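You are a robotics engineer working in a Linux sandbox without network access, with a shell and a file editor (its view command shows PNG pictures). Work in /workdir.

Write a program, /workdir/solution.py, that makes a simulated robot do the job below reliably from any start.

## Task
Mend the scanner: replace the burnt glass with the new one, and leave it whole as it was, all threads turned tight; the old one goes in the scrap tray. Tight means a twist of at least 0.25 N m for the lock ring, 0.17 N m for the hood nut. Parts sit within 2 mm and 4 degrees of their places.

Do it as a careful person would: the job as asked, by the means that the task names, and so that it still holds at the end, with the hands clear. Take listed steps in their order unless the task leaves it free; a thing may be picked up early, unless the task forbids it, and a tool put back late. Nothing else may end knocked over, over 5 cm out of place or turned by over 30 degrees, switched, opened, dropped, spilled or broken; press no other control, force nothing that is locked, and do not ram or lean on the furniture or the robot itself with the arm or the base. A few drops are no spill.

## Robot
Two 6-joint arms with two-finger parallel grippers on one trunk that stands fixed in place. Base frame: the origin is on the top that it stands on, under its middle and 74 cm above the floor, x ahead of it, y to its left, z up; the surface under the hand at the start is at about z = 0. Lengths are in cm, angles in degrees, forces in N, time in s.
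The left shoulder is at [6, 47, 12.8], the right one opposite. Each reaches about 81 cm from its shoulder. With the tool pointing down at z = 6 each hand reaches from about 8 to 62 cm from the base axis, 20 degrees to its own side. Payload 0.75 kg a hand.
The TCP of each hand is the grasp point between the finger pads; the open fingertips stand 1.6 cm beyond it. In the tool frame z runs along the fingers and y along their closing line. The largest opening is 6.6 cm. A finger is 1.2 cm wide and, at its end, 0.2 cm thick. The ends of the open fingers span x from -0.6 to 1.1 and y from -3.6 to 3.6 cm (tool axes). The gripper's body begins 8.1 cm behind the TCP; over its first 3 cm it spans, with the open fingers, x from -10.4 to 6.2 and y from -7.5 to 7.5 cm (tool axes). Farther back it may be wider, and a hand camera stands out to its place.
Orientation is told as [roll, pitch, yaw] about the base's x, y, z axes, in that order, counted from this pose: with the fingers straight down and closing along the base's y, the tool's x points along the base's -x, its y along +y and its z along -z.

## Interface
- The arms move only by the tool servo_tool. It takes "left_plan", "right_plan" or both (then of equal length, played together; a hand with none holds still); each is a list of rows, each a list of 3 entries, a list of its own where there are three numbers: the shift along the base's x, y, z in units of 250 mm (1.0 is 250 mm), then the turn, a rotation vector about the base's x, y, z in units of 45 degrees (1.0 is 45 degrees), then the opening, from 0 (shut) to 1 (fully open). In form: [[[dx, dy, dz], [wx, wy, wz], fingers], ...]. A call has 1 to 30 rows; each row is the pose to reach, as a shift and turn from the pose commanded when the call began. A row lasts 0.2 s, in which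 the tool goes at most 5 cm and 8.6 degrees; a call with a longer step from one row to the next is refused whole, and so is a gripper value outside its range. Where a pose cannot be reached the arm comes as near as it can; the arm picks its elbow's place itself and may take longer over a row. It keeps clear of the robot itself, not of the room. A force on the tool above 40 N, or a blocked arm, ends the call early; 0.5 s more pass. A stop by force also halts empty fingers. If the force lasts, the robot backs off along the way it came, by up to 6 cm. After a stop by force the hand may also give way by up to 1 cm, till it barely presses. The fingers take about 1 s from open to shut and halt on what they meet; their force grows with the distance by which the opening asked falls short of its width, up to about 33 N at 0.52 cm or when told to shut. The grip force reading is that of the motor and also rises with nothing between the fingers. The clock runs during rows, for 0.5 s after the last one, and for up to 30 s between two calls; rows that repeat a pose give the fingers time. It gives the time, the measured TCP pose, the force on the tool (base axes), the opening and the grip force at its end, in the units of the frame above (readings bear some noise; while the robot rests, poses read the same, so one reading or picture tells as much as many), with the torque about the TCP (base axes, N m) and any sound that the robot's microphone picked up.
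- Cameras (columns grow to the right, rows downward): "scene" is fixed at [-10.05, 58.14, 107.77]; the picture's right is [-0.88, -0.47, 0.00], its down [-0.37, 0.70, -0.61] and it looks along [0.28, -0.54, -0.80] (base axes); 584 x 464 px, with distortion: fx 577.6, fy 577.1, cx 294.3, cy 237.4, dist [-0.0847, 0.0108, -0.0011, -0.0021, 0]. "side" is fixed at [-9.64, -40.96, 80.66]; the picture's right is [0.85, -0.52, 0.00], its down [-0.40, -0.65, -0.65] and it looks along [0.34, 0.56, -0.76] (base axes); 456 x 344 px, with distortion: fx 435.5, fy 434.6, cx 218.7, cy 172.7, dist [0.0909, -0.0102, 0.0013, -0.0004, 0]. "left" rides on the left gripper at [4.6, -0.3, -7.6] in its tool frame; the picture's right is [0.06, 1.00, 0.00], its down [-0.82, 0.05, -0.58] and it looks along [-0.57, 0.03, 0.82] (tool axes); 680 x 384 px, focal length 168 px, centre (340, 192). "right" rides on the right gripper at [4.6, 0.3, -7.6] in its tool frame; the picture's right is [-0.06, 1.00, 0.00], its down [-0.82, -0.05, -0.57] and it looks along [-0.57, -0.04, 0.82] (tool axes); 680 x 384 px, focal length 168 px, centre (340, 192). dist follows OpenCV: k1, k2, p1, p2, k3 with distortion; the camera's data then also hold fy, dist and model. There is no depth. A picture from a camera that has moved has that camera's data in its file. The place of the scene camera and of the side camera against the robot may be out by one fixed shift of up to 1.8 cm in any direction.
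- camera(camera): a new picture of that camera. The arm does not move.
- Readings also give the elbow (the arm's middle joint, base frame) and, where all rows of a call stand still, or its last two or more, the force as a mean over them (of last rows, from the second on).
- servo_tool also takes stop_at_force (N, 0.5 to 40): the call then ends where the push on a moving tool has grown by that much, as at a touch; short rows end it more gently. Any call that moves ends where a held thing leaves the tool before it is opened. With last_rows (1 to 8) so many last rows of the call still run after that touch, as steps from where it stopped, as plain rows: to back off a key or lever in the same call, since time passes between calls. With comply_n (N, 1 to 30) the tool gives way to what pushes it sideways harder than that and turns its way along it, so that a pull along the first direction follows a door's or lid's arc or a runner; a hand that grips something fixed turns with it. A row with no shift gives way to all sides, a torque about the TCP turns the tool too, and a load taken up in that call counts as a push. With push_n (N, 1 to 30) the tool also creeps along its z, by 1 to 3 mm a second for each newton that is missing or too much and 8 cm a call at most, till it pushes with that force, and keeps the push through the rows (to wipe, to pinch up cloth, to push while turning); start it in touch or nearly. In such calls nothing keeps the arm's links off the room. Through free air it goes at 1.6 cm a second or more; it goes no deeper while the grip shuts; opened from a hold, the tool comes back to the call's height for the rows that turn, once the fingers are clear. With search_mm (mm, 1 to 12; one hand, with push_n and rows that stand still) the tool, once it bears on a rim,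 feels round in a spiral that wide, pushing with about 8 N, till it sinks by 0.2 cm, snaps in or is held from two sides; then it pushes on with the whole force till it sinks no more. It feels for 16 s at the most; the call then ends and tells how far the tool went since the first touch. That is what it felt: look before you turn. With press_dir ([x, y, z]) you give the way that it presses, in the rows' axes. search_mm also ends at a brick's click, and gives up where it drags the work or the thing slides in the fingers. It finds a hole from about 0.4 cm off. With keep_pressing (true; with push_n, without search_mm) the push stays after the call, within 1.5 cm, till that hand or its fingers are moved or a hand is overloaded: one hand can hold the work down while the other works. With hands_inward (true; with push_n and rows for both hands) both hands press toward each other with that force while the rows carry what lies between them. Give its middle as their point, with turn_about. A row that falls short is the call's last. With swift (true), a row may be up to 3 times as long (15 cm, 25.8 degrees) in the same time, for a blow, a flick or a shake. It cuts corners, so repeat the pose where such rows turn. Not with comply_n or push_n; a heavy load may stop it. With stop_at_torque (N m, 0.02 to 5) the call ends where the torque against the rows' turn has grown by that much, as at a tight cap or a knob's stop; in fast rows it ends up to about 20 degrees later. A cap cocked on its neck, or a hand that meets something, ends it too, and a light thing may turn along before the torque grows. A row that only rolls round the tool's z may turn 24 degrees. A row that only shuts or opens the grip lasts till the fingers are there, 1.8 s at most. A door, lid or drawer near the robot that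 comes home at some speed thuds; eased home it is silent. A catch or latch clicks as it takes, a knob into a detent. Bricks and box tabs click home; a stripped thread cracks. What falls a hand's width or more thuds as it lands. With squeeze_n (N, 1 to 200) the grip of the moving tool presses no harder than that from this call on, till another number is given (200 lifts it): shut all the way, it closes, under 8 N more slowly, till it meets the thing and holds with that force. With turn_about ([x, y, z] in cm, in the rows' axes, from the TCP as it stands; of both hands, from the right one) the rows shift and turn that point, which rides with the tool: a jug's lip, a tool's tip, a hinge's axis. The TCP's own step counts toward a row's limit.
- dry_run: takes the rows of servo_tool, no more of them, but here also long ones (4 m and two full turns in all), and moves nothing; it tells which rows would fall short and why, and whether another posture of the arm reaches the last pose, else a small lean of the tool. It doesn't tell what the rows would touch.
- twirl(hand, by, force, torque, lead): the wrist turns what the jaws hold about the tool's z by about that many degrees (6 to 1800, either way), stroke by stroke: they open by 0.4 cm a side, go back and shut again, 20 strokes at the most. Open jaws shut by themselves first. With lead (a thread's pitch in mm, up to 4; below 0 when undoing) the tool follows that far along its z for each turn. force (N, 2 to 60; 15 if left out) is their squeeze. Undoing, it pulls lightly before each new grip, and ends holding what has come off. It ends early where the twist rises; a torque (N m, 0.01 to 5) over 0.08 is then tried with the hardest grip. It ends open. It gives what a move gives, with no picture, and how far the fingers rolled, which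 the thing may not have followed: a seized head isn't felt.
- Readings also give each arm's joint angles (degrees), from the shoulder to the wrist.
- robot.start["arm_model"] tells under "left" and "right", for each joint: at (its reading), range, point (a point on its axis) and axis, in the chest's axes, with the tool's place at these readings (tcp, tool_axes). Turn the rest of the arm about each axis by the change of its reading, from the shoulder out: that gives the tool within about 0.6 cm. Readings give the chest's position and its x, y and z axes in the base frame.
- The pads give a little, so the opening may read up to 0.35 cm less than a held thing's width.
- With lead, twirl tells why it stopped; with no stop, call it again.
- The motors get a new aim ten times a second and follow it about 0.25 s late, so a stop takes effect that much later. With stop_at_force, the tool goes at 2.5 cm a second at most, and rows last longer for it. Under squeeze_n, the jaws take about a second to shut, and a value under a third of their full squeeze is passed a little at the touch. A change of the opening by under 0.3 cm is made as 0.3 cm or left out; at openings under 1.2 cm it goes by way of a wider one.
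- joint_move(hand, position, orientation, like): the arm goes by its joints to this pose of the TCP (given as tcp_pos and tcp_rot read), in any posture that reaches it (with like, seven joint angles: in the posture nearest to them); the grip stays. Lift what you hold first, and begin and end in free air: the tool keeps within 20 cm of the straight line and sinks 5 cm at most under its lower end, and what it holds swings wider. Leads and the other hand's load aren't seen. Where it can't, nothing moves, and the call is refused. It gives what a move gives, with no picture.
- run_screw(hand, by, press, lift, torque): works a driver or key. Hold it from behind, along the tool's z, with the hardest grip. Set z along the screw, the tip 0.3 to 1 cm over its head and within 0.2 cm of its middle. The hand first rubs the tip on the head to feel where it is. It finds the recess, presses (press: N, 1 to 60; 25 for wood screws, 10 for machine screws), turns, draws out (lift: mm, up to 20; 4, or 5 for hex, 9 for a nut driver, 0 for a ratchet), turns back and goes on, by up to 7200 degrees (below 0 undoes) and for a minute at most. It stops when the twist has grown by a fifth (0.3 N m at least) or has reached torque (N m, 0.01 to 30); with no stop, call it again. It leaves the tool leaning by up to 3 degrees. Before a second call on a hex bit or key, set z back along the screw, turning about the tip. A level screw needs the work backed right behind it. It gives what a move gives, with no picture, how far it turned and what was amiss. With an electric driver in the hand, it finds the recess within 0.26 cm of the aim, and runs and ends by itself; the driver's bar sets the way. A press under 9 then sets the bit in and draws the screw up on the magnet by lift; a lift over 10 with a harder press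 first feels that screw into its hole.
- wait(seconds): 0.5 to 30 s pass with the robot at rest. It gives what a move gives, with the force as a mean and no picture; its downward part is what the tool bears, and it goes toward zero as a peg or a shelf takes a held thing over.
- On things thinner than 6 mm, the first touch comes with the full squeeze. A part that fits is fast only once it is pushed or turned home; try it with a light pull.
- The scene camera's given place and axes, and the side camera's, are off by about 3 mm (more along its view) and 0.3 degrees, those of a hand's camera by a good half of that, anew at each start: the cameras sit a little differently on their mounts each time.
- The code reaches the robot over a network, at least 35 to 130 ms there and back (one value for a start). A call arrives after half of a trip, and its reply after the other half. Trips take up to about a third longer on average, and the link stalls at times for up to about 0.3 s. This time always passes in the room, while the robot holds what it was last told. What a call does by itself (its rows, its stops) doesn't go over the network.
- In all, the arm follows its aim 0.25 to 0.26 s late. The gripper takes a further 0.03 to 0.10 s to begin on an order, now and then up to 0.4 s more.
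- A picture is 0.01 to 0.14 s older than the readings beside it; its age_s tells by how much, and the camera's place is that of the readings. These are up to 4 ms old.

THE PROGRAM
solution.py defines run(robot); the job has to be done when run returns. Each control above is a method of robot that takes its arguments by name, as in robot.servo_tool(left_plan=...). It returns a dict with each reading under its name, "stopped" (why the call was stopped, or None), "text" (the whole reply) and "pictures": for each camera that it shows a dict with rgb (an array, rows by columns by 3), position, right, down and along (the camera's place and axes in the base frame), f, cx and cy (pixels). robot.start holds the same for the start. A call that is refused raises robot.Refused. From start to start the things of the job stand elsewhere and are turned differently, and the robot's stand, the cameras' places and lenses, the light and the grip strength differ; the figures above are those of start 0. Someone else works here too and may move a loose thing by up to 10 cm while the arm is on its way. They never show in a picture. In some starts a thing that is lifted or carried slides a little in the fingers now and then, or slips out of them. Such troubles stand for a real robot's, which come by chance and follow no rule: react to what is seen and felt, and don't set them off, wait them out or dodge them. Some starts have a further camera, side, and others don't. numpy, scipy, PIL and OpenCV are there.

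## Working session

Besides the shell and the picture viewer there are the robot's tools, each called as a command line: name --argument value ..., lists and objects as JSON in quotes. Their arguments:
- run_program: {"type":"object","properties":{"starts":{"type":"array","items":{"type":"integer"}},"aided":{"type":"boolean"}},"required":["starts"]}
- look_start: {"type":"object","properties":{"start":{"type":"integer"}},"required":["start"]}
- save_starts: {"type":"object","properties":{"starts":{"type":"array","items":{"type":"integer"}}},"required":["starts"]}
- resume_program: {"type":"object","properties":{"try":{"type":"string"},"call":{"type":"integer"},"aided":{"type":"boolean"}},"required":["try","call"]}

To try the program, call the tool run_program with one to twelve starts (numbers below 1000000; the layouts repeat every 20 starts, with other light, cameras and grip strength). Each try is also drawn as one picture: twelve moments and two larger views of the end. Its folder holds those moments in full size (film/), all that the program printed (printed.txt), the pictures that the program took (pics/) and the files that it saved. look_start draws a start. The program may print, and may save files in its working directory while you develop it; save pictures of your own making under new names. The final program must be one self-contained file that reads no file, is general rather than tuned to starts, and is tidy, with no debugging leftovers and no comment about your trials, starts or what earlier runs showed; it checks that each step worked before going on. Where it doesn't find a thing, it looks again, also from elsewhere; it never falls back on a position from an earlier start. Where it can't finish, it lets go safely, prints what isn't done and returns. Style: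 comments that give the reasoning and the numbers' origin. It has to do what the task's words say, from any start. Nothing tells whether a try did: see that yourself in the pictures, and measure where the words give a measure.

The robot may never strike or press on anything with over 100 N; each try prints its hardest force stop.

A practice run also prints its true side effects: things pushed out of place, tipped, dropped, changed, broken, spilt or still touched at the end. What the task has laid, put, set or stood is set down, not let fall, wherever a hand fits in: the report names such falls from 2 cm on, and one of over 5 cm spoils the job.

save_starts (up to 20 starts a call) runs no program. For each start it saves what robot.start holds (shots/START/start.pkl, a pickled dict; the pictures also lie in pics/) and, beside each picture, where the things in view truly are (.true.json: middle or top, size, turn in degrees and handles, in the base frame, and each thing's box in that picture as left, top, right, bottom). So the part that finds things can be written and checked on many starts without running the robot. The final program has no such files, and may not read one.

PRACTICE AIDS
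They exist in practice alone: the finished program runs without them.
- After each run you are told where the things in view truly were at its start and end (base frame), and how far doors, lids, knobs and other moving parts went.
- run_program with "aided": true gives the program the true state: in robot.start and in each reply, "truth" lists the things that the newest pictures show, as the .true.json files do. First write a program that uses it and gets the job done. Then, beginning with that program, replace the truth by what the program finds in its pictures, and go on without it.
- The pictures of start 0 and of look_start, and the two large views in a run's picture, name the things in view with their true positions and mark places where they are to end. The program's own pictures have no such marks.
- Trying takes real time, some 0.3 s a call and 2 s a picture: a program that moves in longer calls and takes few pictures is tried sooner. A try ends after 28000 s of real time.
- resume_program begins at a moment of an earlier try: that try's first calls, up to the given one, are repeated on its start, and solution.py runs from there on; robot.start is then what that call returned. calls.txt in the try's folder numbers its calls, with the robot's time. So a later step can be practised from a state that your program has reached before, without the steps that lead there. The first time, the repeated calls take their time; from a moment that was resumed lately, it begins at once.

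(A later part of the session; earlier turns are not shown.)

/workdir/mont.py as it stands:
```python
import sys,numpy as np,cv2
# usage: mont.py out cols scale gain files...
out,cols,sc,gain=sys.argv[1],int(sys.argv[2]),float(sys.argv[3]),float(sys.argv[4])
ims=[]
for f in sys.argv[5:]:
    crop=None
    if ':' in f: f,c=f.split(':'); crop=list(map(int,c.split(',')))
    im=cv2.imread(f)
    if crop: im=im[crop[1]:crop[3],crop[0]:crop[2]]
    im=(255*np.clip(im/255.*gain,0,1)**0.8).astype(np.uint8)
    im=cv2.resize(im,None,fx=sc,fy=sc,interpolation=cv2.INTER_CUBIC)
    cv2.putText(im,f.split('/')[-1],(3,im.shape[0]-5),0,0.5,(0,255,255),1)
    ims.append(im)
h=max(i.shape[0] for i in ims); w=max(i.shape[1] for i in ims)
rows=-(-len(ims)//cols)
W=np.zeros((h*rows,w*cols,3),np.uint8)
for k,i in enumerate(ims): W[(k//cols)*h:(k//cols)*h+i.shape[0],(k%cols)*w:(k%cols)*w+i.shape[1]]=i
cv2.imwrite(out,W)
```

View /workdir/tmp/a.png

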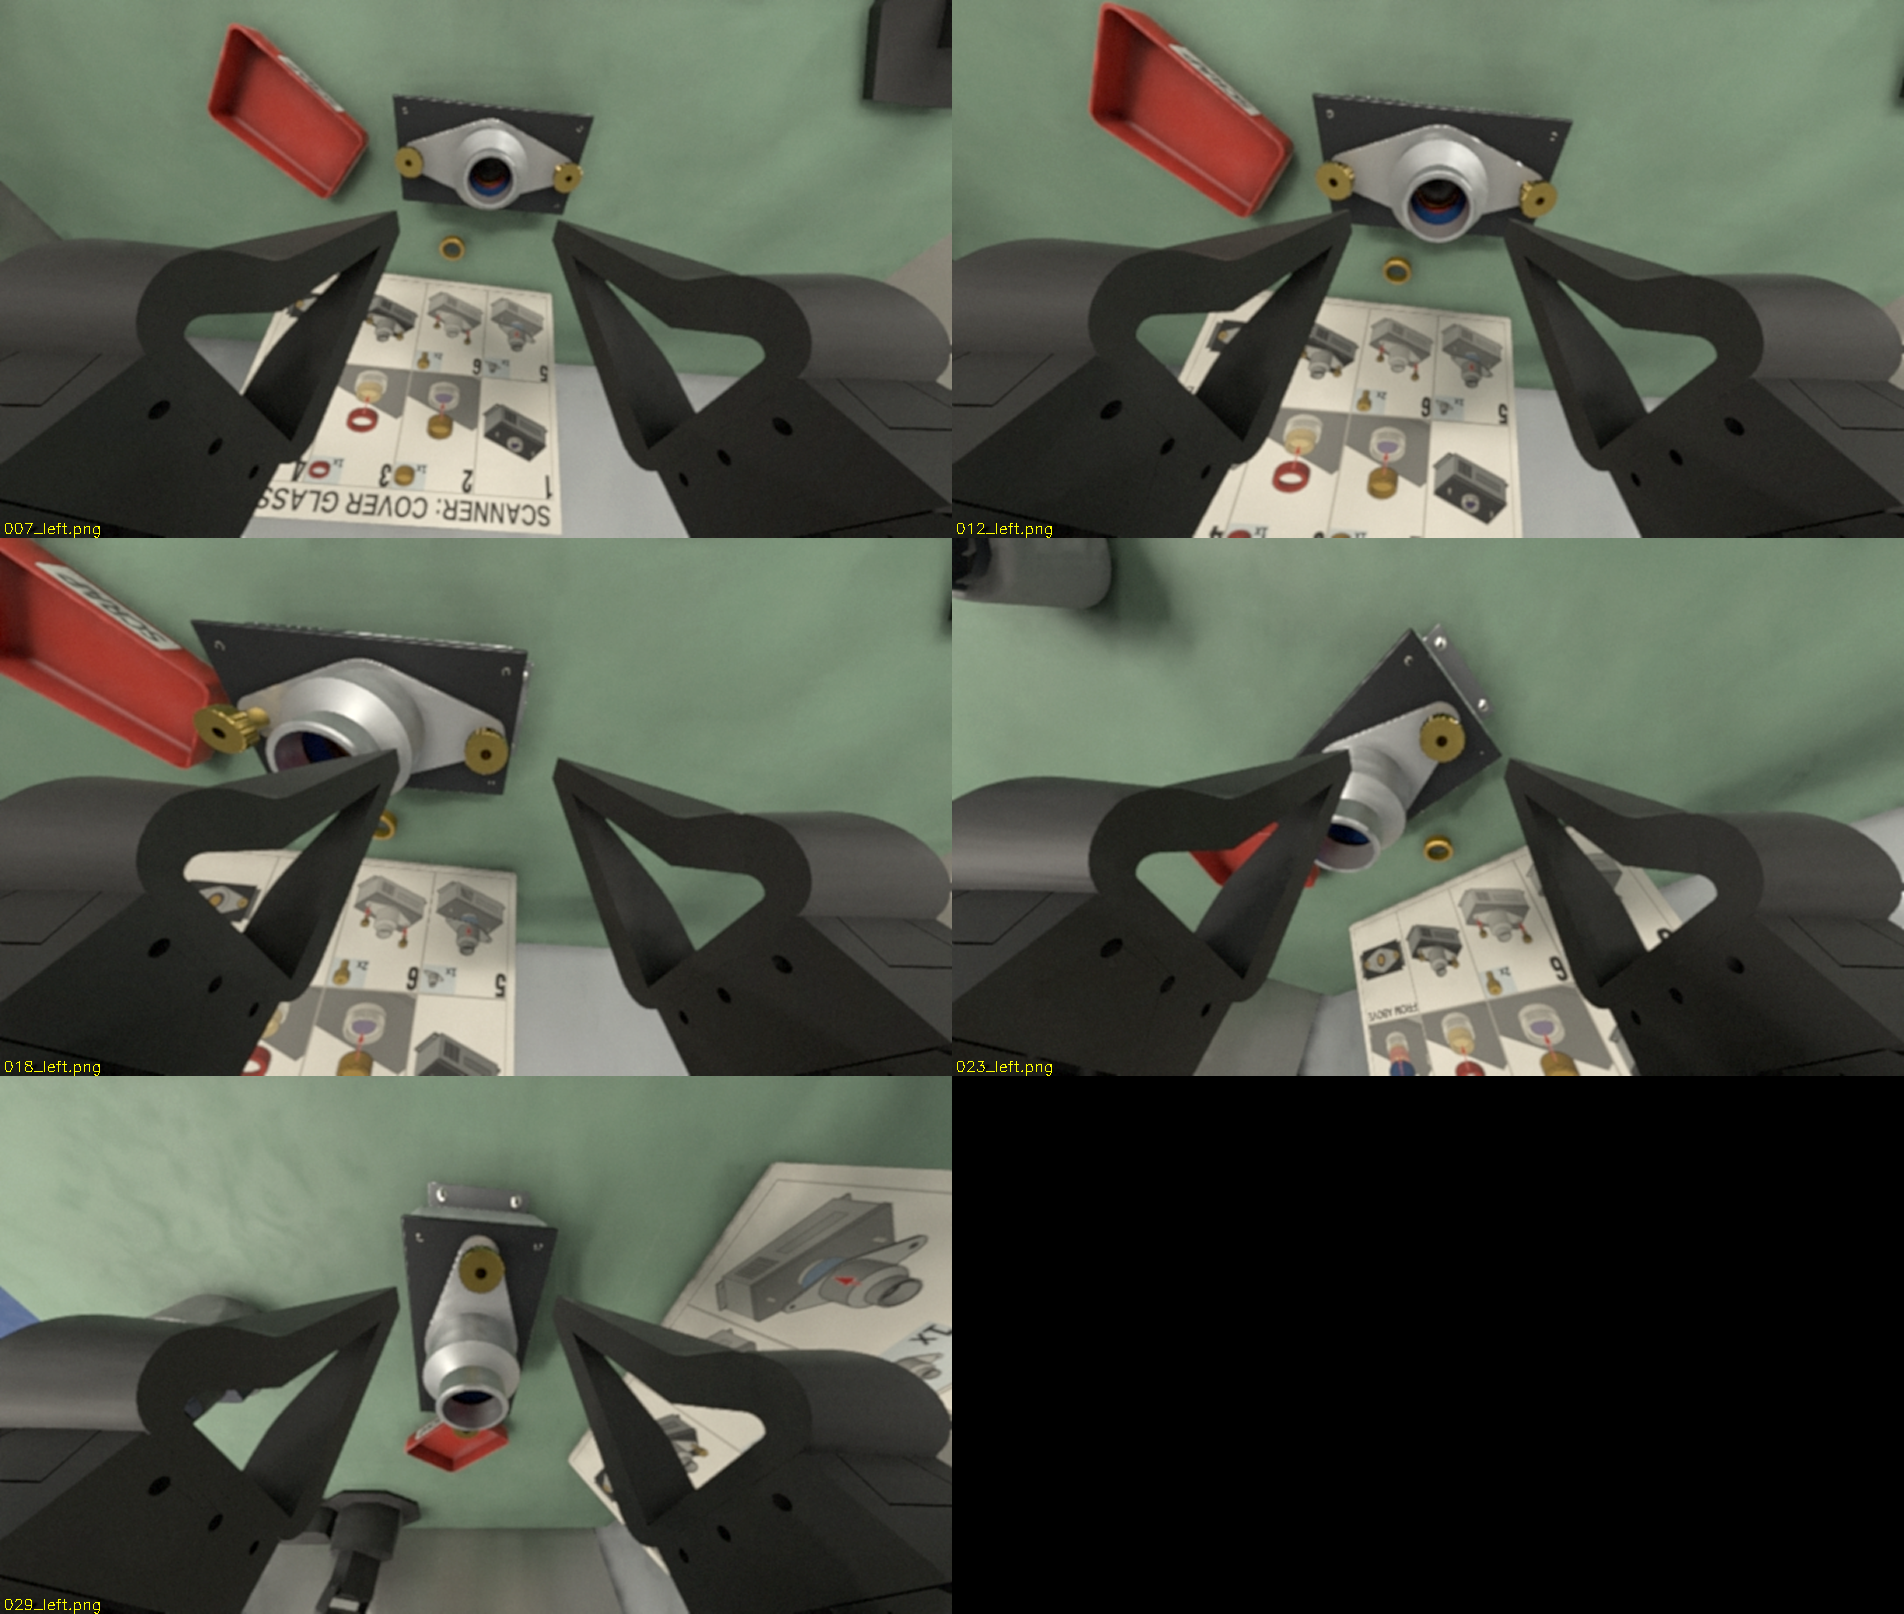

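```bash
cd /workdir; P=runs/002_start0/pics; python3 mont.py tmp/a.png 2 3.6 1.3 $P/012_left.png:230,40,480,200 $P/018_left.png:130,40,400,200 $P/023_left.png:210,50,460,260 $P/029_left.png:240,60,450,290
```

```text
(no output)
```

View /workdir/tmp/a.png

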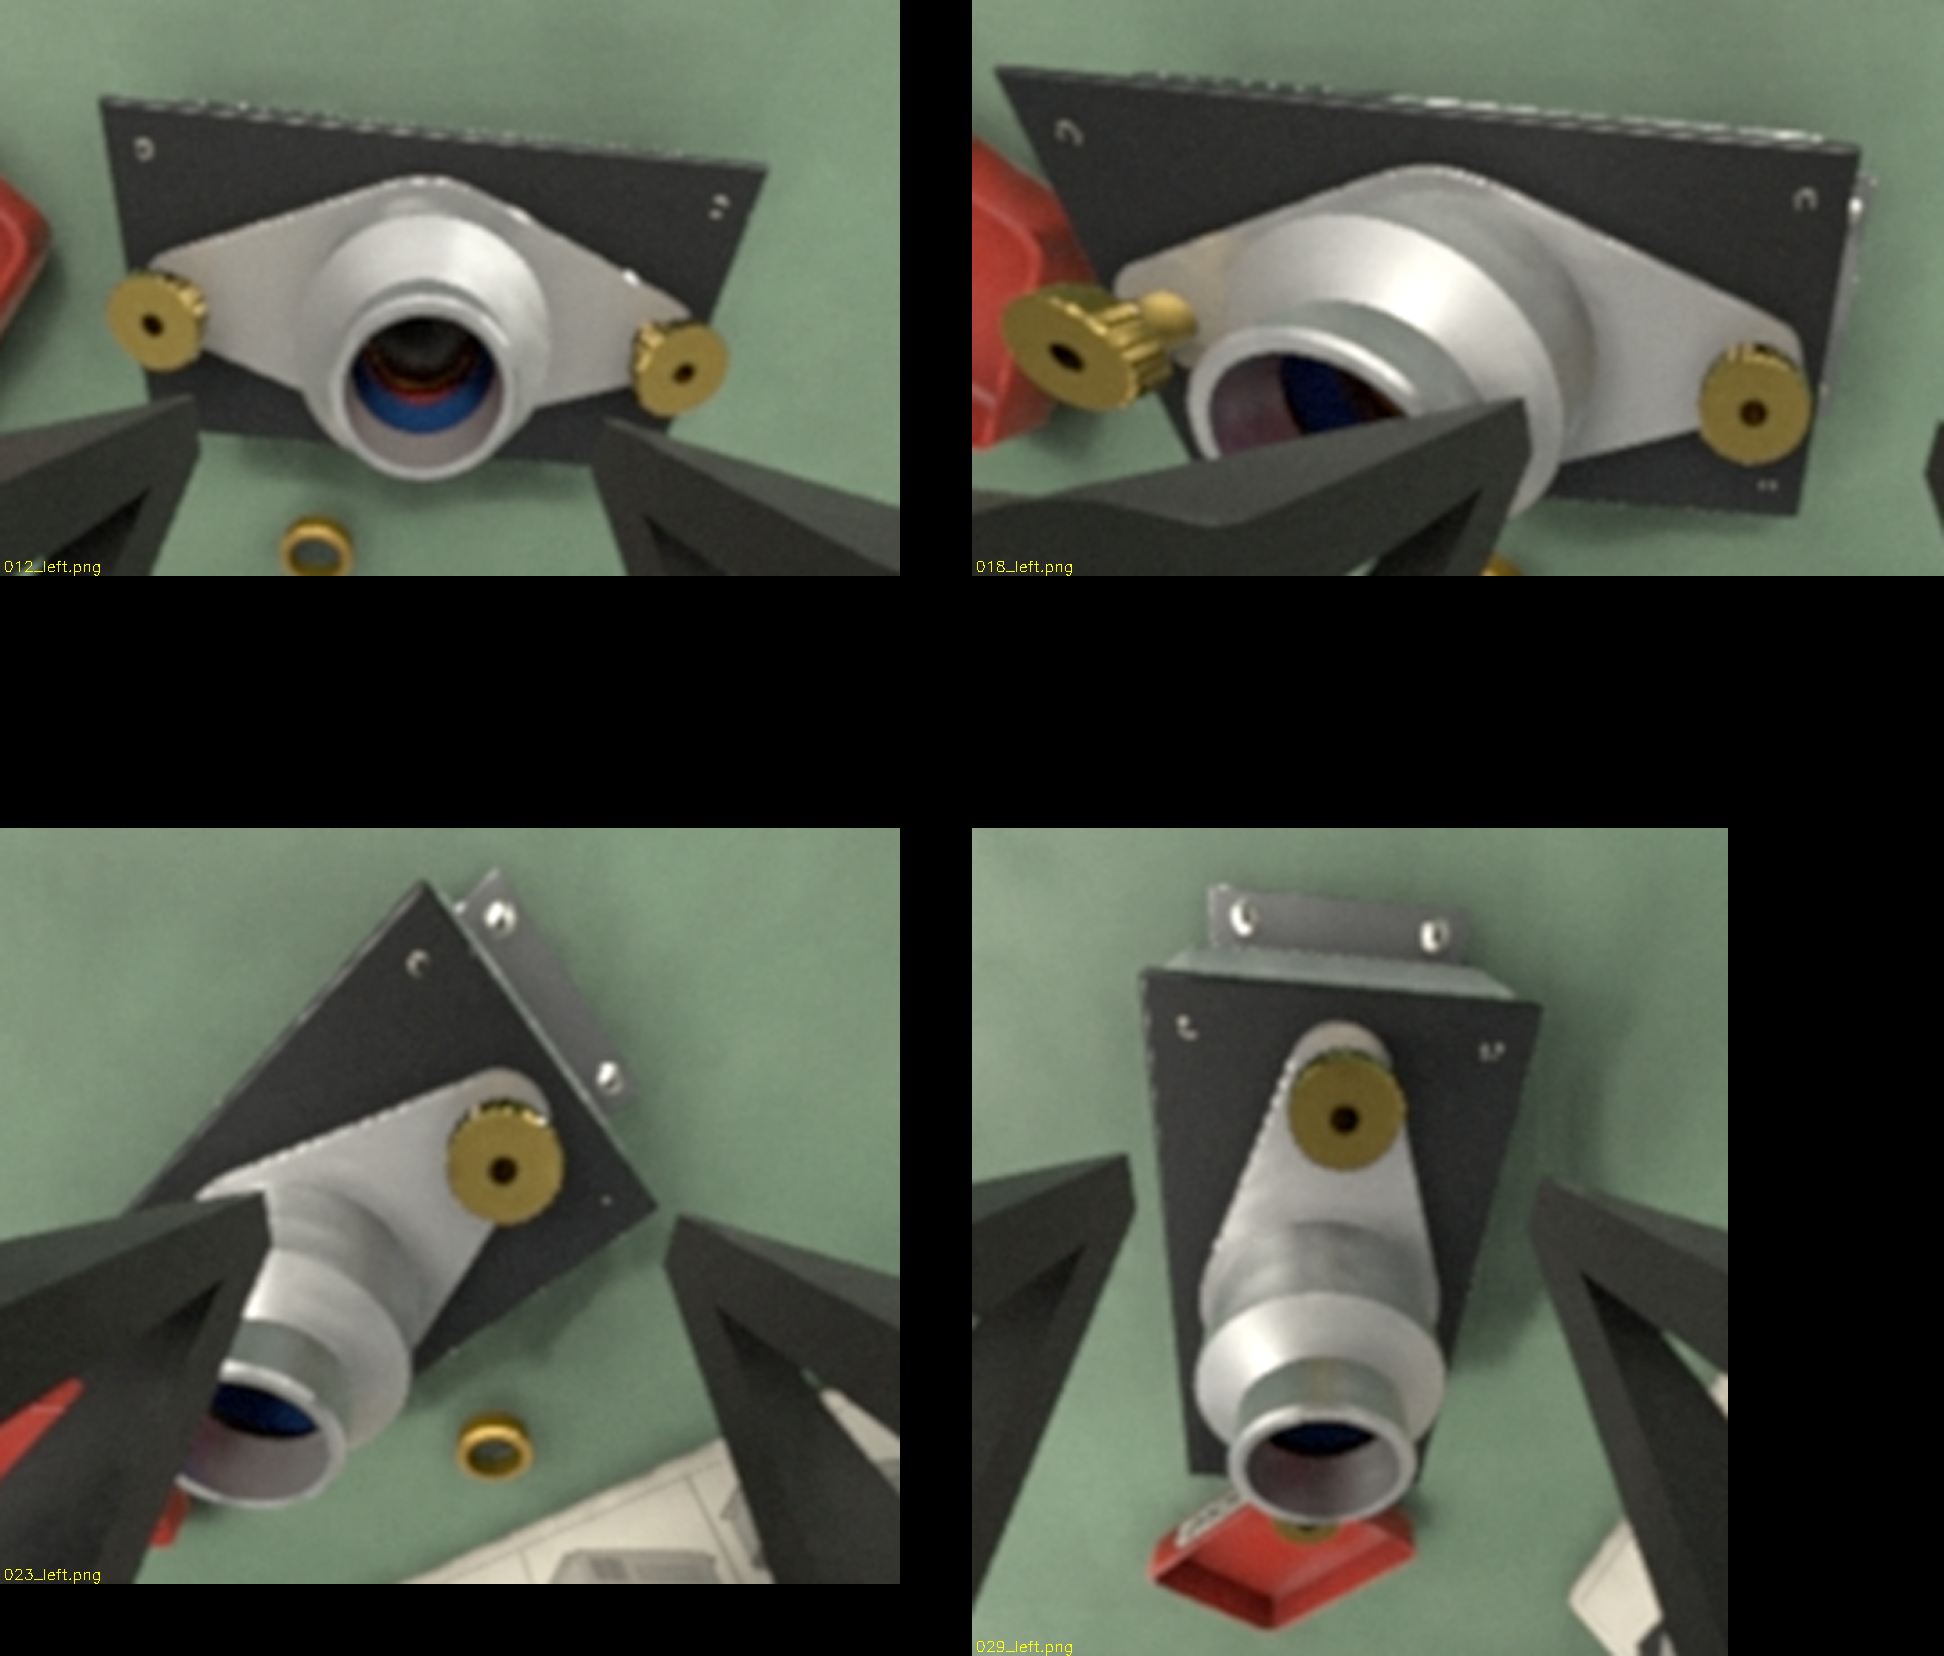

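```bash
cd /workdir; cat > ba0.py <<'EOF'
import json,numpy as np
from scipy.optimize import least_squares
from scipy.spatial.transform import Rotation as Rot
P='runs/002_start0/pics/'
obs={'012':((230,40),(0,0),{'c--':(100,97),'c-+':(768,168),'s--':(143,149),'s-+':(718,207),'n0-':(152,324),'n0+':(685,372),'h00':(423,393)}),
'018':((130,40),(972,0),{'c--':(996,67),'c-+':(1861,150),'c++':(1797,514),'s--':(1069,132),'s-+':(1805,198),'s++':(1768,484),'n0-':(1066,355),'n0+':(1754,413)}),
'023':((210,50),(0,828),{'c-+':(424,879),'c++':(658,1207),'s-+':(417,962),'s++':(606,1199),'n0+':(503,1171),'f-+':(499,917),'f++':(609,1077)}),
'029':((240,60),(972,828),{'c-+':(1141,969),'c++':(1542,1004),'c--':(1190,1472),'s-+':(1186,1027),'s++':(1492,1051),'n0+':(1345,1119),'f-+':(1245,915),'f++':(1434,935)})}
sg={'-':-1,'+':1,'0':0}
def pt(k,m):
    s=np.array([sg[k[1]],sg[k[2]],1])
    return np.array([24.5,5,0])+s*{'c':[m[0],m[1],6.2],'s':[m[2],m[3],6.2],'n':[0,7,9.4],'h':[0,0,12.6],'f':[m[4],m[5],0.4]}[k[0]]
def res(x):
    m=x[:6];r=[]
    for i,(n,(c,o,d)) in enumerate(obs.items()):
        j=json.load(open(P+n+'_left.json'));e=x[6+6*i:12+6*i]
        R=Rot.from_rotvec(e[3:],degrees=True).as_matrix()@np.array([j['right'],j['down'],j['along']]).T
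        p=np.array(j['position'])+e[:3]
        for k,q in d.items():
            u=np.array(c)+(np.array(q)-o+.5)/3.6
            v=R.T@(pt(k,m)-p)
            r+=list(v[:2]/v[2]*168.4+[340,192]-u)
        r+=list(e*0.01)
    return np.array(r)
s=least_squares(res,np.r_[4.5,9,3.5,8,3,10,np.zeros(24)])
np.set_printoptions(precision=2,suppress=True,linewidth=150)
print(s.x[:6]);print(s.x[6:].reshape(-1,6));print(s.fun)
EOF
python3 ba0.py; cat runs/002_start0/pics/012_left.json
```

```text
[4.51 8.76 3.56 7.75 2.78 9.41]
[[-0.46 -0.51 -0.29 -1.44 -0.93  1.29]
 [-0.59 -0.35 -0.36 -1.98 -1.68  1.17]
 [-0.62 -0.2  -0.44 -2.79 -1.52  0.98]
 [-0.74 -0.21 -0.48 -2.32 -1.22  1.3 ]]
[-0.29  0.6   0.16  0.21  0.41 -0.35 -0.25 -0.28 -0.25 -0.52  0.06 -0.06  0.14  0.32 -0.   -0.01 -0.   -0.01 -0.01  0.01 -0.79  0.5   0.03 -0.06
  0.16  0.23  0.64 -0.26  0.1   0.12 -0.19  0.02  0.18 -0.35 -0.09 -0.14 -0.01 -0.   -0.   -0.02 -0.02  0.01 -0.3   0.16  0.22 -0.34  0.67  0.07
  0.08  1.1  -0.3  -0.47 -0.08 -0.24 -0.31 -0.28 -0.01 -0.   -0.   -0.03 -0.02  0.01 -0.24  0.69  0.37  0.58 -0.21 -0.02  0.4  -0.73 -0.09 -0.59
 -0.15 -0.03 -0.16  0.35 -0.02 -0.32 -0.01 -0.   -0.   -0.02 -0.01  0.01]
{"position": [19.95, 4.77, 25.56], "right": [-0.0625, 0.9981, 0.0028], "down": [0.8172, 0.0496, 0.5742], "along": [0.573, 0.0382, -0.8187], "f": 168.4, "cx": 340.0, "cy": 192.0, "age_s": 0.018}
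```

```bash
cd /workdir; cat > solution.py <<'EOF'
import numpy as np, pickle, time
from scipy.spatial.transform import Rotation as Rot
R0=np.diag([-1.,1,-1])
def run(robot):
    last=robot.start
    log=[]
    th={t['name']:t for t in last['truth']}
    c=np.array(th['air hood']['centre']); c[2]=0
    def pose(h):
        return np.array(last[h+'_tcp_pos']), Rot.from_euler('xyz',last[h+'_tcp_rot'],degrees=True).as_matrix()@R0
    def move(h,p,rpy,g=1.0,v=4.0):
        nonlocal last
        p0,r0=pose(h)
        R=Rot.from_euler('xyz',rpy,degrees=True).as_matrix()@R0
        d=np.array(p)-p0; w=Rot.from_matrix(R@r0.T).as_rotvec(degrees=True)
        n=int(max(1,np.ceil(np.linalg.norm(d)/v),np.ceil(np.linalg.norm(w)/8)))
        rows=[[list(d*k/n/25),list(w*k/n/45),g] for k in range(1,n+1)]
        last=robot.servo_tool(**{h+'_plan':rows})
        print(h,'->',p,rpy,'got',last[h+'_tcp_pos'],last[h+'_tcp_rot'],last[h+'_wrist_force'],last[h+'_gripper_width'],last['t'],last['stopped'])
    def look(h,tag):
        r=robot.camera(camera=h); log.append(dict(tag=tag,hand=h,read={k:v for k,v in last.items() if k not in('pictures','text')},pic=r['pictures'][h])); return r
    move('right',[25,-35,20],[0,0,0])
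    move('left',[20,25,24],[0,0,0])
    move('left',[20,25,12],[0,0,-90])
    for g in (1,.8,.6,.4,.2,0.1,0):
        move('left',[20,25,12],[0,0,-90],g); last=robot.wait(seconds=0.5); look('left','fing')
    move('left',[20,25,20],[0,0,0])
    for off,rpy in [([0,0,22],[0,0,0]),([0,0,16],[0,0,0]),([0,0,16],[0,0,-45]),([0,0,16],[0,0,-90]),([0,7,15],[0,0,-90]),([0,7,15],[0,0,-45]),([0,7,15],[0,0,0]),([0,7,18],[0,0,30]),([0,0,18],[0,0,60]),([0,0,18],[0,0,0]),([-4,0,18],[0,0,0]),([4,0,18],[0,0,0]),([0,4,18],[0,0,0]),([0,-4,18],[0,0,0]),([0,0,18],[0,10,0]),([0,0,18],[0,-10,0]),([0,0,18],[10,0,0]),([0,0,18],[-10,0,0]),([0,0,18],[0,0,0]),([0,15,15],[0,0,-60]),([0,20,8],[0,0,-90]),([-8,15,8],[0,0,-60])]:
        move('left',c+off,rpy); look('left','scan')
    pickle.dump(log,open('log.pkl','wb'))
EOF
```

```text
(no output)
```

run_program --starts '[0,4]' --aided true

```text
start 0: the program ran to its end; ended at 55 s after 69 calls; force stops 0; side effects: none; picture: runs/003_start0/film.png
truly, at the start (base frame, cm): new glass middle [37.8, 1.2, 0.8], turned -105.0 degrees; seal ring middle [24.5, 5.0, 8.8], turned -90.0 degrees; air hood middle [24.5, 5.0, 9.4], turned -90.0 degrees; lock ring middle [24.5, 5.0, 8.3], turned -90.0 degrees; hood nut middle [24.5, 12.0, 8.0], turned -90.0 degrees; hood nut middle [24.5, -2.0, 8.0], turned -90.0 degrees; burnt glass middle [24.5, 5.0, 8.0], turned -90.0 degrees; scrap tray top [23.7, -16.5, 0.4], turned -131.0 degrees; scrap tray middle [23.7, -16.5, 1.3], turned -131.0 degrees; leaflet middle [54.2, -3.1, 13.3], turned -93.0 degrees
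truly, at the end (base frame, cm): new glass middle [37.8, 1.2, 0.8], turned -105.0 degrees; seal ring middle [24.5, 5.0, 8.8], turned -90.0 degrees; air hood middle [24.5, 5.0, 9.4], turned -90.0 degrees; lock ring middle [24.5, 5.0, 8.3], turned -90.0 degrees; hood nut middle [24.5, 12.0, 8.0], turned -90.0 degrees; hood nut middle [24.5, -2.0, 8.0], turned -90.0 degrees; scrap tray top [23.7, -16.5, 0.4], turned -131.0 degrees; scrap tray middle [23.7, -16.5, 1.3], turned -131.0 degrees; leaflet middle [54.2, -3.1, 13.3], turned -93.0 degrees
4, -0.4, 0.1] [0.4, 0.0, -1.1] 6.59 24.8 None
left -> [24.5  5.  22. ] [0, 0, 0] got [24.84, 5.26, 21.84] [-0.1, -0.5, 0.0] [-1.6, 3.0, -1.0] 6.59 26.5 None
left -> [24.5  5.  16. ] [0, 0, 0] got [24.62, 4.68, 16.44] [-0.6, -0.2, 0.2] [0.0, -0.2, 1.3] 6.59 27.5 None
left -> [24.5  5.  16. ] [0, 0, -45] got [24.32, 4.89, 16.06] [-0.3, 0.5, -44.2] [0.0, -1.3, 0.6] 6.59 29.3 None
left -> [24.5  5.  16. ] [0, 0, -90] got [24.34, 4.94, 15.79] [-0.6, 0.3, -90.1] [0.1, -1.5, 0.8] 6.59 31.1 None
left -> [24.5 12.  15. ] [0, 0, -90] got [24.47, 11.78, 14.82] [-0.7, 0.5, -90.7] [1.6, -4.3, 0.1] 6.59 32.1 None
left -> [24.5 12.  15. ] [0, 0, -45] got [24.71, 12.41, 14.89] [1.4, 0.2, -45.3] [1.1, -1.0, -0.2] 6.59 33.9 None
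left -> [24.5 12.  15. ] [0, 0, 0] got [24.33, 12.18, 14.93] [1.1, -0.9, 0.2] [-0.8, 0.4, -0.7] 6.59 35.6 None
left -> [24.5 12.  18. ] [0, 0, 30] got [24.3, 11.76, 17.54] [0.9, -0.7, 29.5] [0.5, 0.8, -0.7] 6.59 37.2 None
left -> [24.5  5.  18. ] [0, 0, 60] got [24.77, 5.06, 18.56] [-1.3, -0.5, 60.6] [-0.9, 3.5, -1.5] 6.59 38.6 None
left -> [24.5  5.  18. ] [0, 0, 0] got [24.16, 4.76, 18.31] [-0.4, 0.9, 0.2] [-0.6, 1.6, -0.5] 6.59 40.8 None
left -> [20.5  5.  18. ] [0, 0, 0] got [20.72, 5.01, 17.44] [0.9, 0.4, -0.7] [0.4, -4.1, 0.9] 6.59 41.6 None
left -> [28.5  5.  18. ] [0, 0, 0] got [28.27, 5.19, 18.41] [-0.3, -0.2, 1.0] [-2.1, 4.2, -2.0] 6.59 42.6 None
left -> [24.5  9.  18. ] [0, 0, 0] got [24.96, 8.74, 17.95] [0.1, 0.0, -0.4] [0.8, -2.4, 1.1] 6.59 43.6 None
left -> [24.5  1.  18. ] [0, 0, 0] got [24.38, 1.31, 18.1] [0.1, 0.0, -0.3] [-1.1, 4.1, -1.6] 6.59 44.6 None
left -> [24.5  5.  18. ] [0, 10, 0] got [24.58, 4.39, 17.46] [0.4, 9.8, 0.7] [3.0, -4.5, 0.7] 6.59 45.6 None
left -> [24.5  5.  18. ] [0, -10, 0] got [24.39, 5.37, 18.07] [-0.1, -9.1, -0.7] [1.6, -3.7, 0.8] 6.59 46.8 None
left -> [24.5  5.  18. ] [10, 0, 0] got [24.21, 5.3, 18.51] [9.3, -1.0, 0.2] [-2.1, 4.8, -1.1] 6.59 47.7 None
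left -> [24.5  5.  18. ] [-10, 0, 0] got [24.58, 4.6, 17.35] [-8.9, 0.4, -0.1] [1.7, -4.3, -0.1] 6.59 49.0 None
left -> [24.5  5.  18. ] [0, 0, 0] got [24.83, 5.53, 18.49] [-1.1, -0.1, -0.2] [-1.2, 3.3, -1.0] 6.59 50.0 None
left -> [24.5 20.  15. ] [0, 0, -60] got [24.3, 19.45, 15.19] [-0.9, 0.6, -59.5] [1.1, -2.5, 0.3] 6.59 52.2 None
left -> [24.5 25.   8. ] [0, 0, -90] got [24.5, 24.94, 8.42] [-1.0, -0.1, -90.2] [2.0, -2.0, -0.3] 6.59 53.6 None
left -> [16.5 20.   8. ] [0, 0, -60] got [16.68, 20.8, 7.93] [0.9, -0.1, -60.6] [-0.8, 1.2, -0.3] 6.59 55.0 None

start 4: the program ran to its end; ended at 58 s after 69 calls; force stops 0; side effects: none; picture: runs/003_start4/film.png
truly, at the start (base frame, cm): new glass middle [31.6, 24.2, 0.8], turned -156.0 degrees; seal ring middle [24.5, 0.0, 8.8], turned -90.0 degrees; air hood middle [24.5, 0.0, 9.4], turned -90.0 degrees; lock ring middle [24.5, 0.0, 8.3], turned -90.0 degrees; hood nut middle [24.5, 7.0, 8.0], turned -90.0 degrees; hood nut middle [24.5, -7.0, 8.0], turned -90.0 degrees; burnt glass middle [24.5, 0.0, 8.0], turned -90.0 degrees; scrap tray top [44.7, -24.7, 0.4], turned -120.0 degrees; scrap tray middle [44.7, -24.7, 1.3], turned -120.0 degrees; leaflet middle [49.4, 9.5, 13.3], turned -100.0 degrees
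truly, at the end (base frame, cm): new glass middle [31.6, 24.2, 0.8], turned -156.0 degrees; air hood middle [24.5, 0.0, 9.4], turned -90.0 degrees; lock ring middle [24.5, 0.0, 8.3], turned -90.0 degrees; hood nut middle [24.5, 7.0, 8.0], turned -90.0 degrees; hood nut middle [24.5, -7.0, 8.0], turned -90.0 degrees; burnt glass middle [24.5, 0.0, 8.0], turned -90.0 degrees; scrap tray top [44.7, -24.7, 0.4], turned -120.0 degrees; scrap tray middle [44.7, -24.7, 1.3], turned -120.0 degrees; leaflet middle [49.4, 9.5, 13.3], turned -100.0 degrees
25.06, 19.71] [2.1, -0.3, -0.3] [0.0, 0.2, -2.1] 6.6 25.6 None
left -> [24.5  0.  22. ] [0, 0, 0] got [24.72, 0.06, 21.75] [0.2, -0.5, 0.4] [-1.2, 5.0, -2.1] 6.6 27.5 None
left -> [24.5  0.  16. ] [0, 0, 0] got [24.61, -0.21, 15.37] [0.4, 0.1, 0.3] [2.2, -5.4, 0.6] 6.6 28.6 None
left -> [24.5  0.  16. ] [0, 0, -45] got [24.0, -0.07, 15.53] [-0.9, 1.9, -45.1] [-0.3, -0.3, -1.8] 6.6 30.5 None
left -> [24.5  0.  16. ] [0, 0, -90] got [24.51, -0.0, 16.09] [-1.9, 0.2, -89.9] [0.6, -0.5, -1.8] 6.6 32.4 None
left -> [24.5  7.  15. ] [0, 0, -90] got [24.74, 6.69, 15.96] [-0.2, -1.1, -90.1] [1.8, -3.3, 0.7] 6.6 33.4 None
left -> [24.5  7.  15. ] [0, 0, -45] got [24.71, 7.34, 15.39] [1.3, -0.2, -45.6] [0.7, -0.9, 0.2] 6.6 35.3 None
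left -> [24.5  7.  15. ] [0, 0, 0] got [24.53, 7.21, 15.19] [0.8, -1.1, 0.1] [-0.8, 1.9, -0.3] 6.6 37.2 None
left -> [24.5  7.  18. ] [0, 0, 30] got [24.24, 6.91, 17.39] [0.7, -0.3, 29.7] [-1.4, 2.6, -2.0] 6.6 38.6 None
left -> [24.5  0.  18. ] [0, 0, 60] got [24.63, 0.06, 18.23] [-0.7, -0.8, 60.1] [-2.3, 5.3, -1.0] 6.6 40.1 None
left -> [24.5  0.  18. ] [0, 0, 0] got [24.09, -0.19, 18.07] [0.1, 1.2, 0.7] [-2.2, 4.7, -2.0] 6.6 42.3 None
left -> [20.5  0.  18. ] [0, 0, 0] got [20.79, -0.29, 17.32] [0.9, 0.6, -0.8] [0.6, -6.0, 1.5] 6.6 43.2 None
left -> [28.5  0.  18. ] [0, 0, 0] got [28.65, 0.4, 18.63] [-0.6, -0.1, 0.6] [-3.0, 5.6, -2.5] 6.6 44.2 None
left -> [24.5  4.  18. ] [0, 0, 0] got [24.69, 3.65, 17.63] [0.1, 0.0, -0.2] [3.4, -4.4, 0.9] 6.6 45.3 None
left -> [24.5 -4.  18. ] [0, 0, 0] got [24.3, -3.66, 18.28] [-0.2, -0.1, -0.2] [-1.6, 5.1, -1.9] 6.6 46.4 None
left -> [24.5  0.  18. ] [0, 10, 0] got [24.54, -0.47, 17.22] [0.8, 9.6, 1.1] [2.7, -6.0, 1.5] 6.6 47.5 None
left -> [24.5  0.  18. ] [0, -10, 0] got [24.4, 0.04, 18.19] [-0.1, -9.0, -1.3] [2.8, -6.0, 1.5] 6.6 48.7 None
left -> [24.5  0.  18. ] [10, 0, 0] got [24.31, 0.24, 18.68] [9.6, -1.1, 0.2] [-2.2, 5.5, -1.2] 6.6 49.8 None
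left -> [24.5  0.  18. ] [-10, 0, 0] got [24.54, -0.21, 17.35] [-9.2, 0.2, 0.2] [0.8, -4.2, 1.0] 6.6 51.1 None
left -> [24.5  0.  18. ] [0, 0, 0] got [24.78, 0.51, 18.65] [-1.1, 0.3, 0.0] [-1.8, 5.9, -2.3] 6.6 52.1 None
left -> [24.5 15.  15. ] [0, 0, -60] got [24.23, 14.49, 15.14] [-1.0, 0.9, -60.2] [2.4, -2.7, 0.2] 6.6 54.4 None
left -> [24.5 20.   8. ] [0, 0, -90] got [24.33, 20.15, 8.15] [-0.8, -0.4, -89.7] [2.2, -2.9, -0.7] 6.6 56.0 None
left -> [16.5 15.   8. ] [0, 0, -60] got [16.66, 15.68, 8.13] [0.9, -0.1, -60.4] [-0.7, 1.9, -0.6] 6.6 57.5 None
```

```bash
cd /workdir; python3 -c "
import pickle,cv2
L=pickle.load(open('runs/003_start0/log.pkl','rb'))
for i,l in enumerate(L[:7]):
    print(l['read']['left_gripper_width']); cv2.imwrite(f'tmp/f{i}.png',l['pic']['rgb'][...,::-1])
"; python3 mont.py tmp/a.png 2 1.4 1.8 tmp/f0.png tmp/f2.png tmp/f4.png tmp/f6.png
```

```text
6.59
5.3
4.0
2.59
1.3
0.61
0.0
```

View /workdir/tmp/a.png

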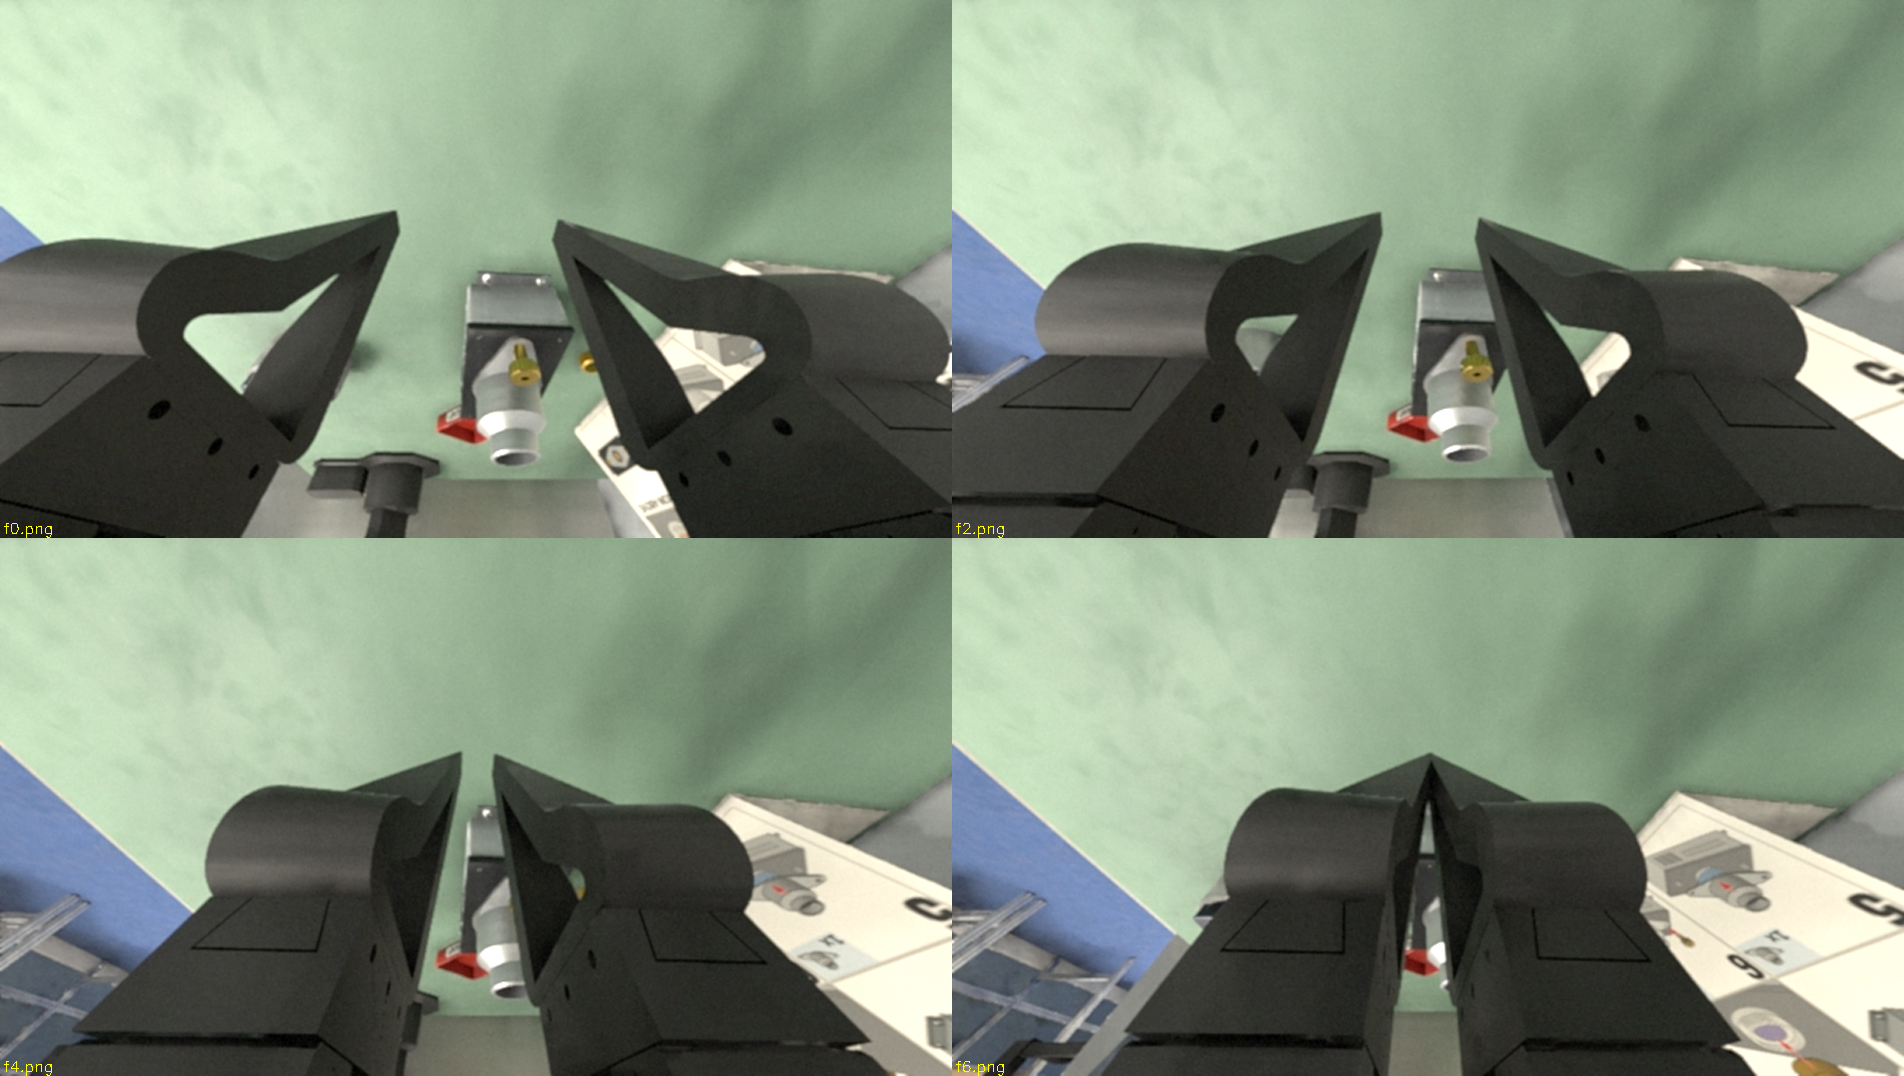

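```bash
cd /workdir; python3 mont.py tmp/a.png 2 5 1.8 tmp/f0.png:240,135,430,235 tmp/f2.png:240,135,430,235 tmp/f4.png:240,135,430,235 tmp/f6.png:240,135,430,235; python3 -c "
import pickle,numpy as np
from scipy.spatial.transform import Rotation as Rot
np.set_printoptions(precision=4,suppress=True)
R0=np.diag([-1.,1,-1])
for h in ('left','right'):
  A=[];B=[]
  for s in range(20):
    d=pickle.load(open(f'shots/{s}/start.pkl','rb'))
    p=d['pictures'][h]; R=Rot.from_euler('xyz',d[h+'_tcp_rot'],degrees=True).as_matrix()@R0
    A.append(R.T@(p['position']-d[h+'_tcp_pos'])); B.append(R.T@np.array([p['right'],p['down'],p['along']]).T)
  print(h,np.mean(A,0),np.std(A,0));print(np.mean(B,0).T,np.std(B,0).max())
"
```

```text
left [ 4.6639 -0.2653 -7.5953] [0.0691 0.0643 0.0147]
[[ 0.0595  0.9982  0.0002]
 [-0.8166  0.0488 -0.5751]
 [-0.5741  0.034   0.8181]] 0.001084294723616375
right [ 4.6304  0.3001 -7.5922] [0.0712 0.0825 0.0133]
[[-0.0598  0.9982  0.0002]
 [-0.8167 -0.0489 -0.575 ]
 [-0.574  -0.0346  0.8181]] 0.000945931254656177
```

View /workdir/tmp/a.png

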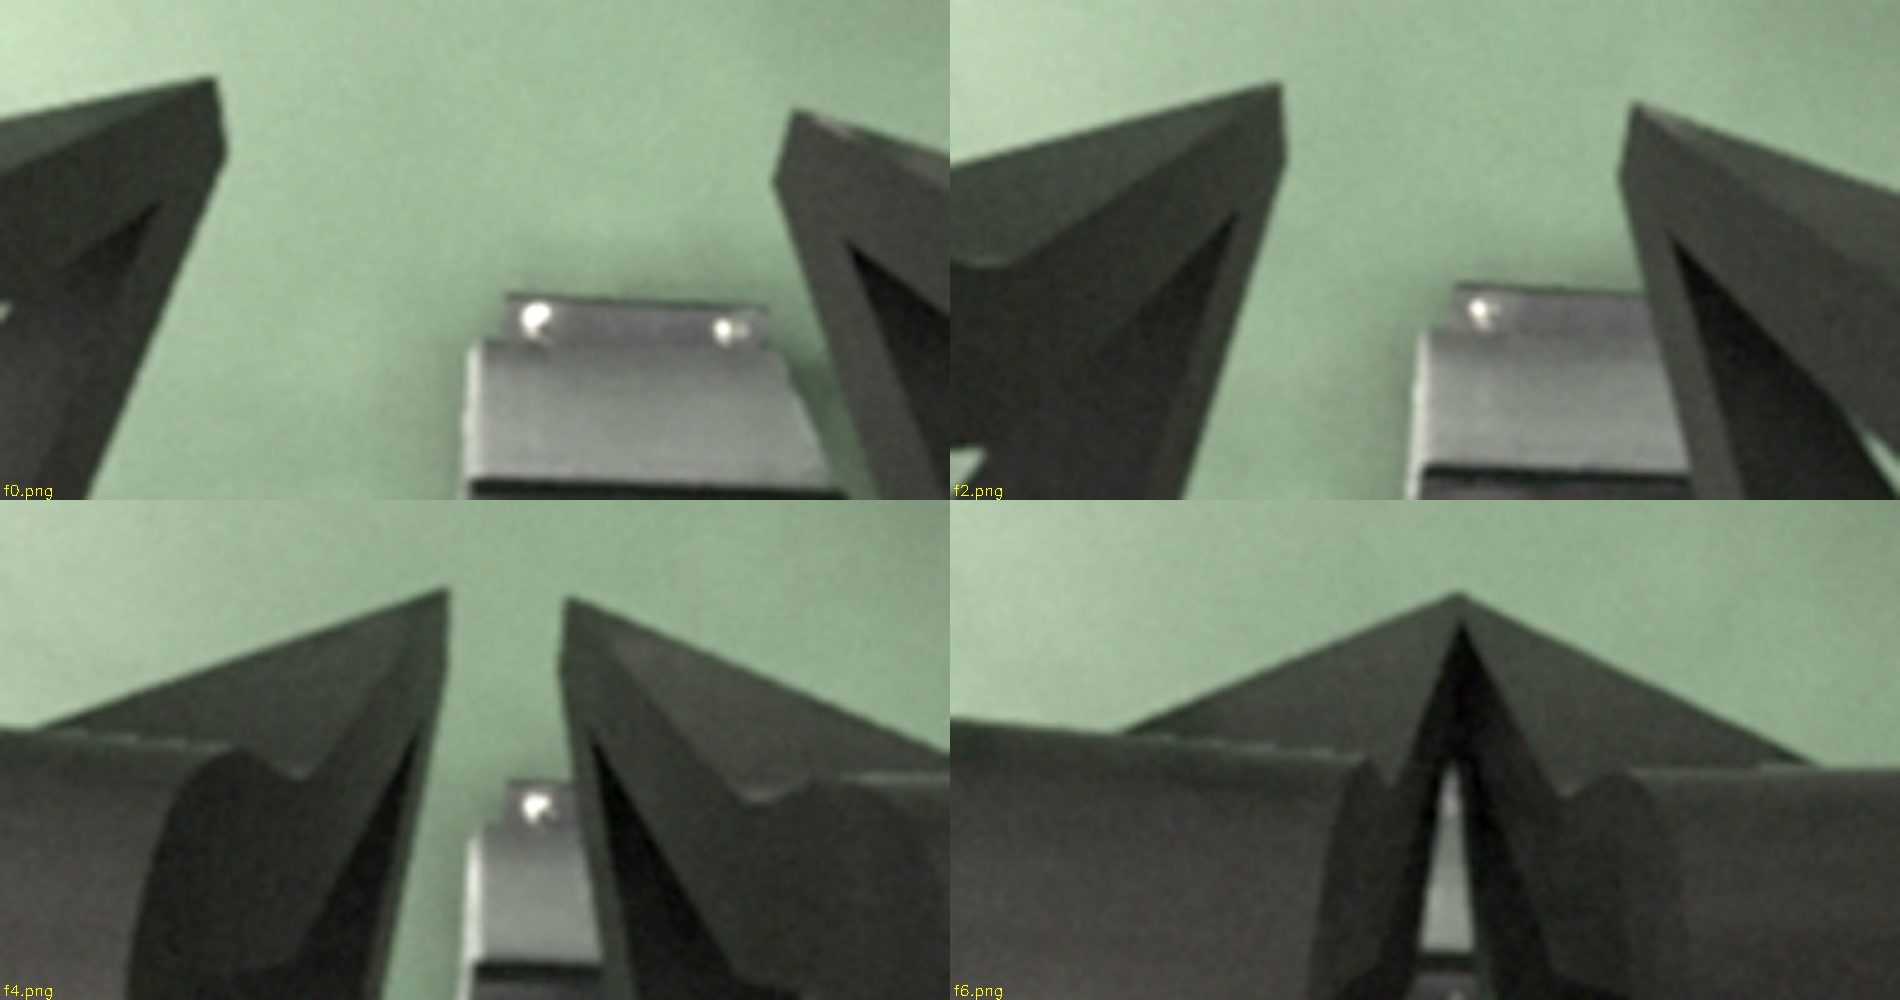

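```bash
cd /workdir; python3 -c "
import pickle,numpy as np,cv2
from scipy.spatial.transform import Rotation as Rot
np.set_printoptions(precision=2,suppress=True)
R0=np.diag([-1.,1,-1])
for h in ('left','right'):
  ims=[]
  for s in range(20):
    d=pickle.load(open(f'shots/{s}/start.pkl','rb'))
    p=d['pictures'][h]; R=Rot.from_euler('xyz',d[h+'_tcp_rot'],degrees=True).as_matrix()@R0
    c=R.T@(p['position']-d[h+'_tcp_pos']); B=R.T@np.array([p['right'],p['down'],p['along']]).T
    im=cv2.resize(np.clip(p['rgb'][135:195,260:420]*1.6,0,255).astype('uint8'),None,fx=3,fy=3,interpolation=cv2.INTER_CUBIC)
    for P in ([.94,3.3,1.55],[.94,-3.3,1.55],[0,3.3,1.55],[0,-3.3,1.55]):
        v=B.T@(np.array(P)-c);u=v[:2]/v[2]*168.4+[340,192]
        cv2.circle(im,tuple(int(x) for x in (u-[260,135])*3),2,(255,255,0),-1)
    cv2.putText(im,str(s)+str(c),(150,170),0,.5,(255,255,0))
    ims.append(im)
  cv2.imwrite(f'tmp/{h}.png',np.vstack([np.hstack(ims[i*4:i*4+4]) for i in range(5)])[...,::-1])
"
```

```text
(no output)
```

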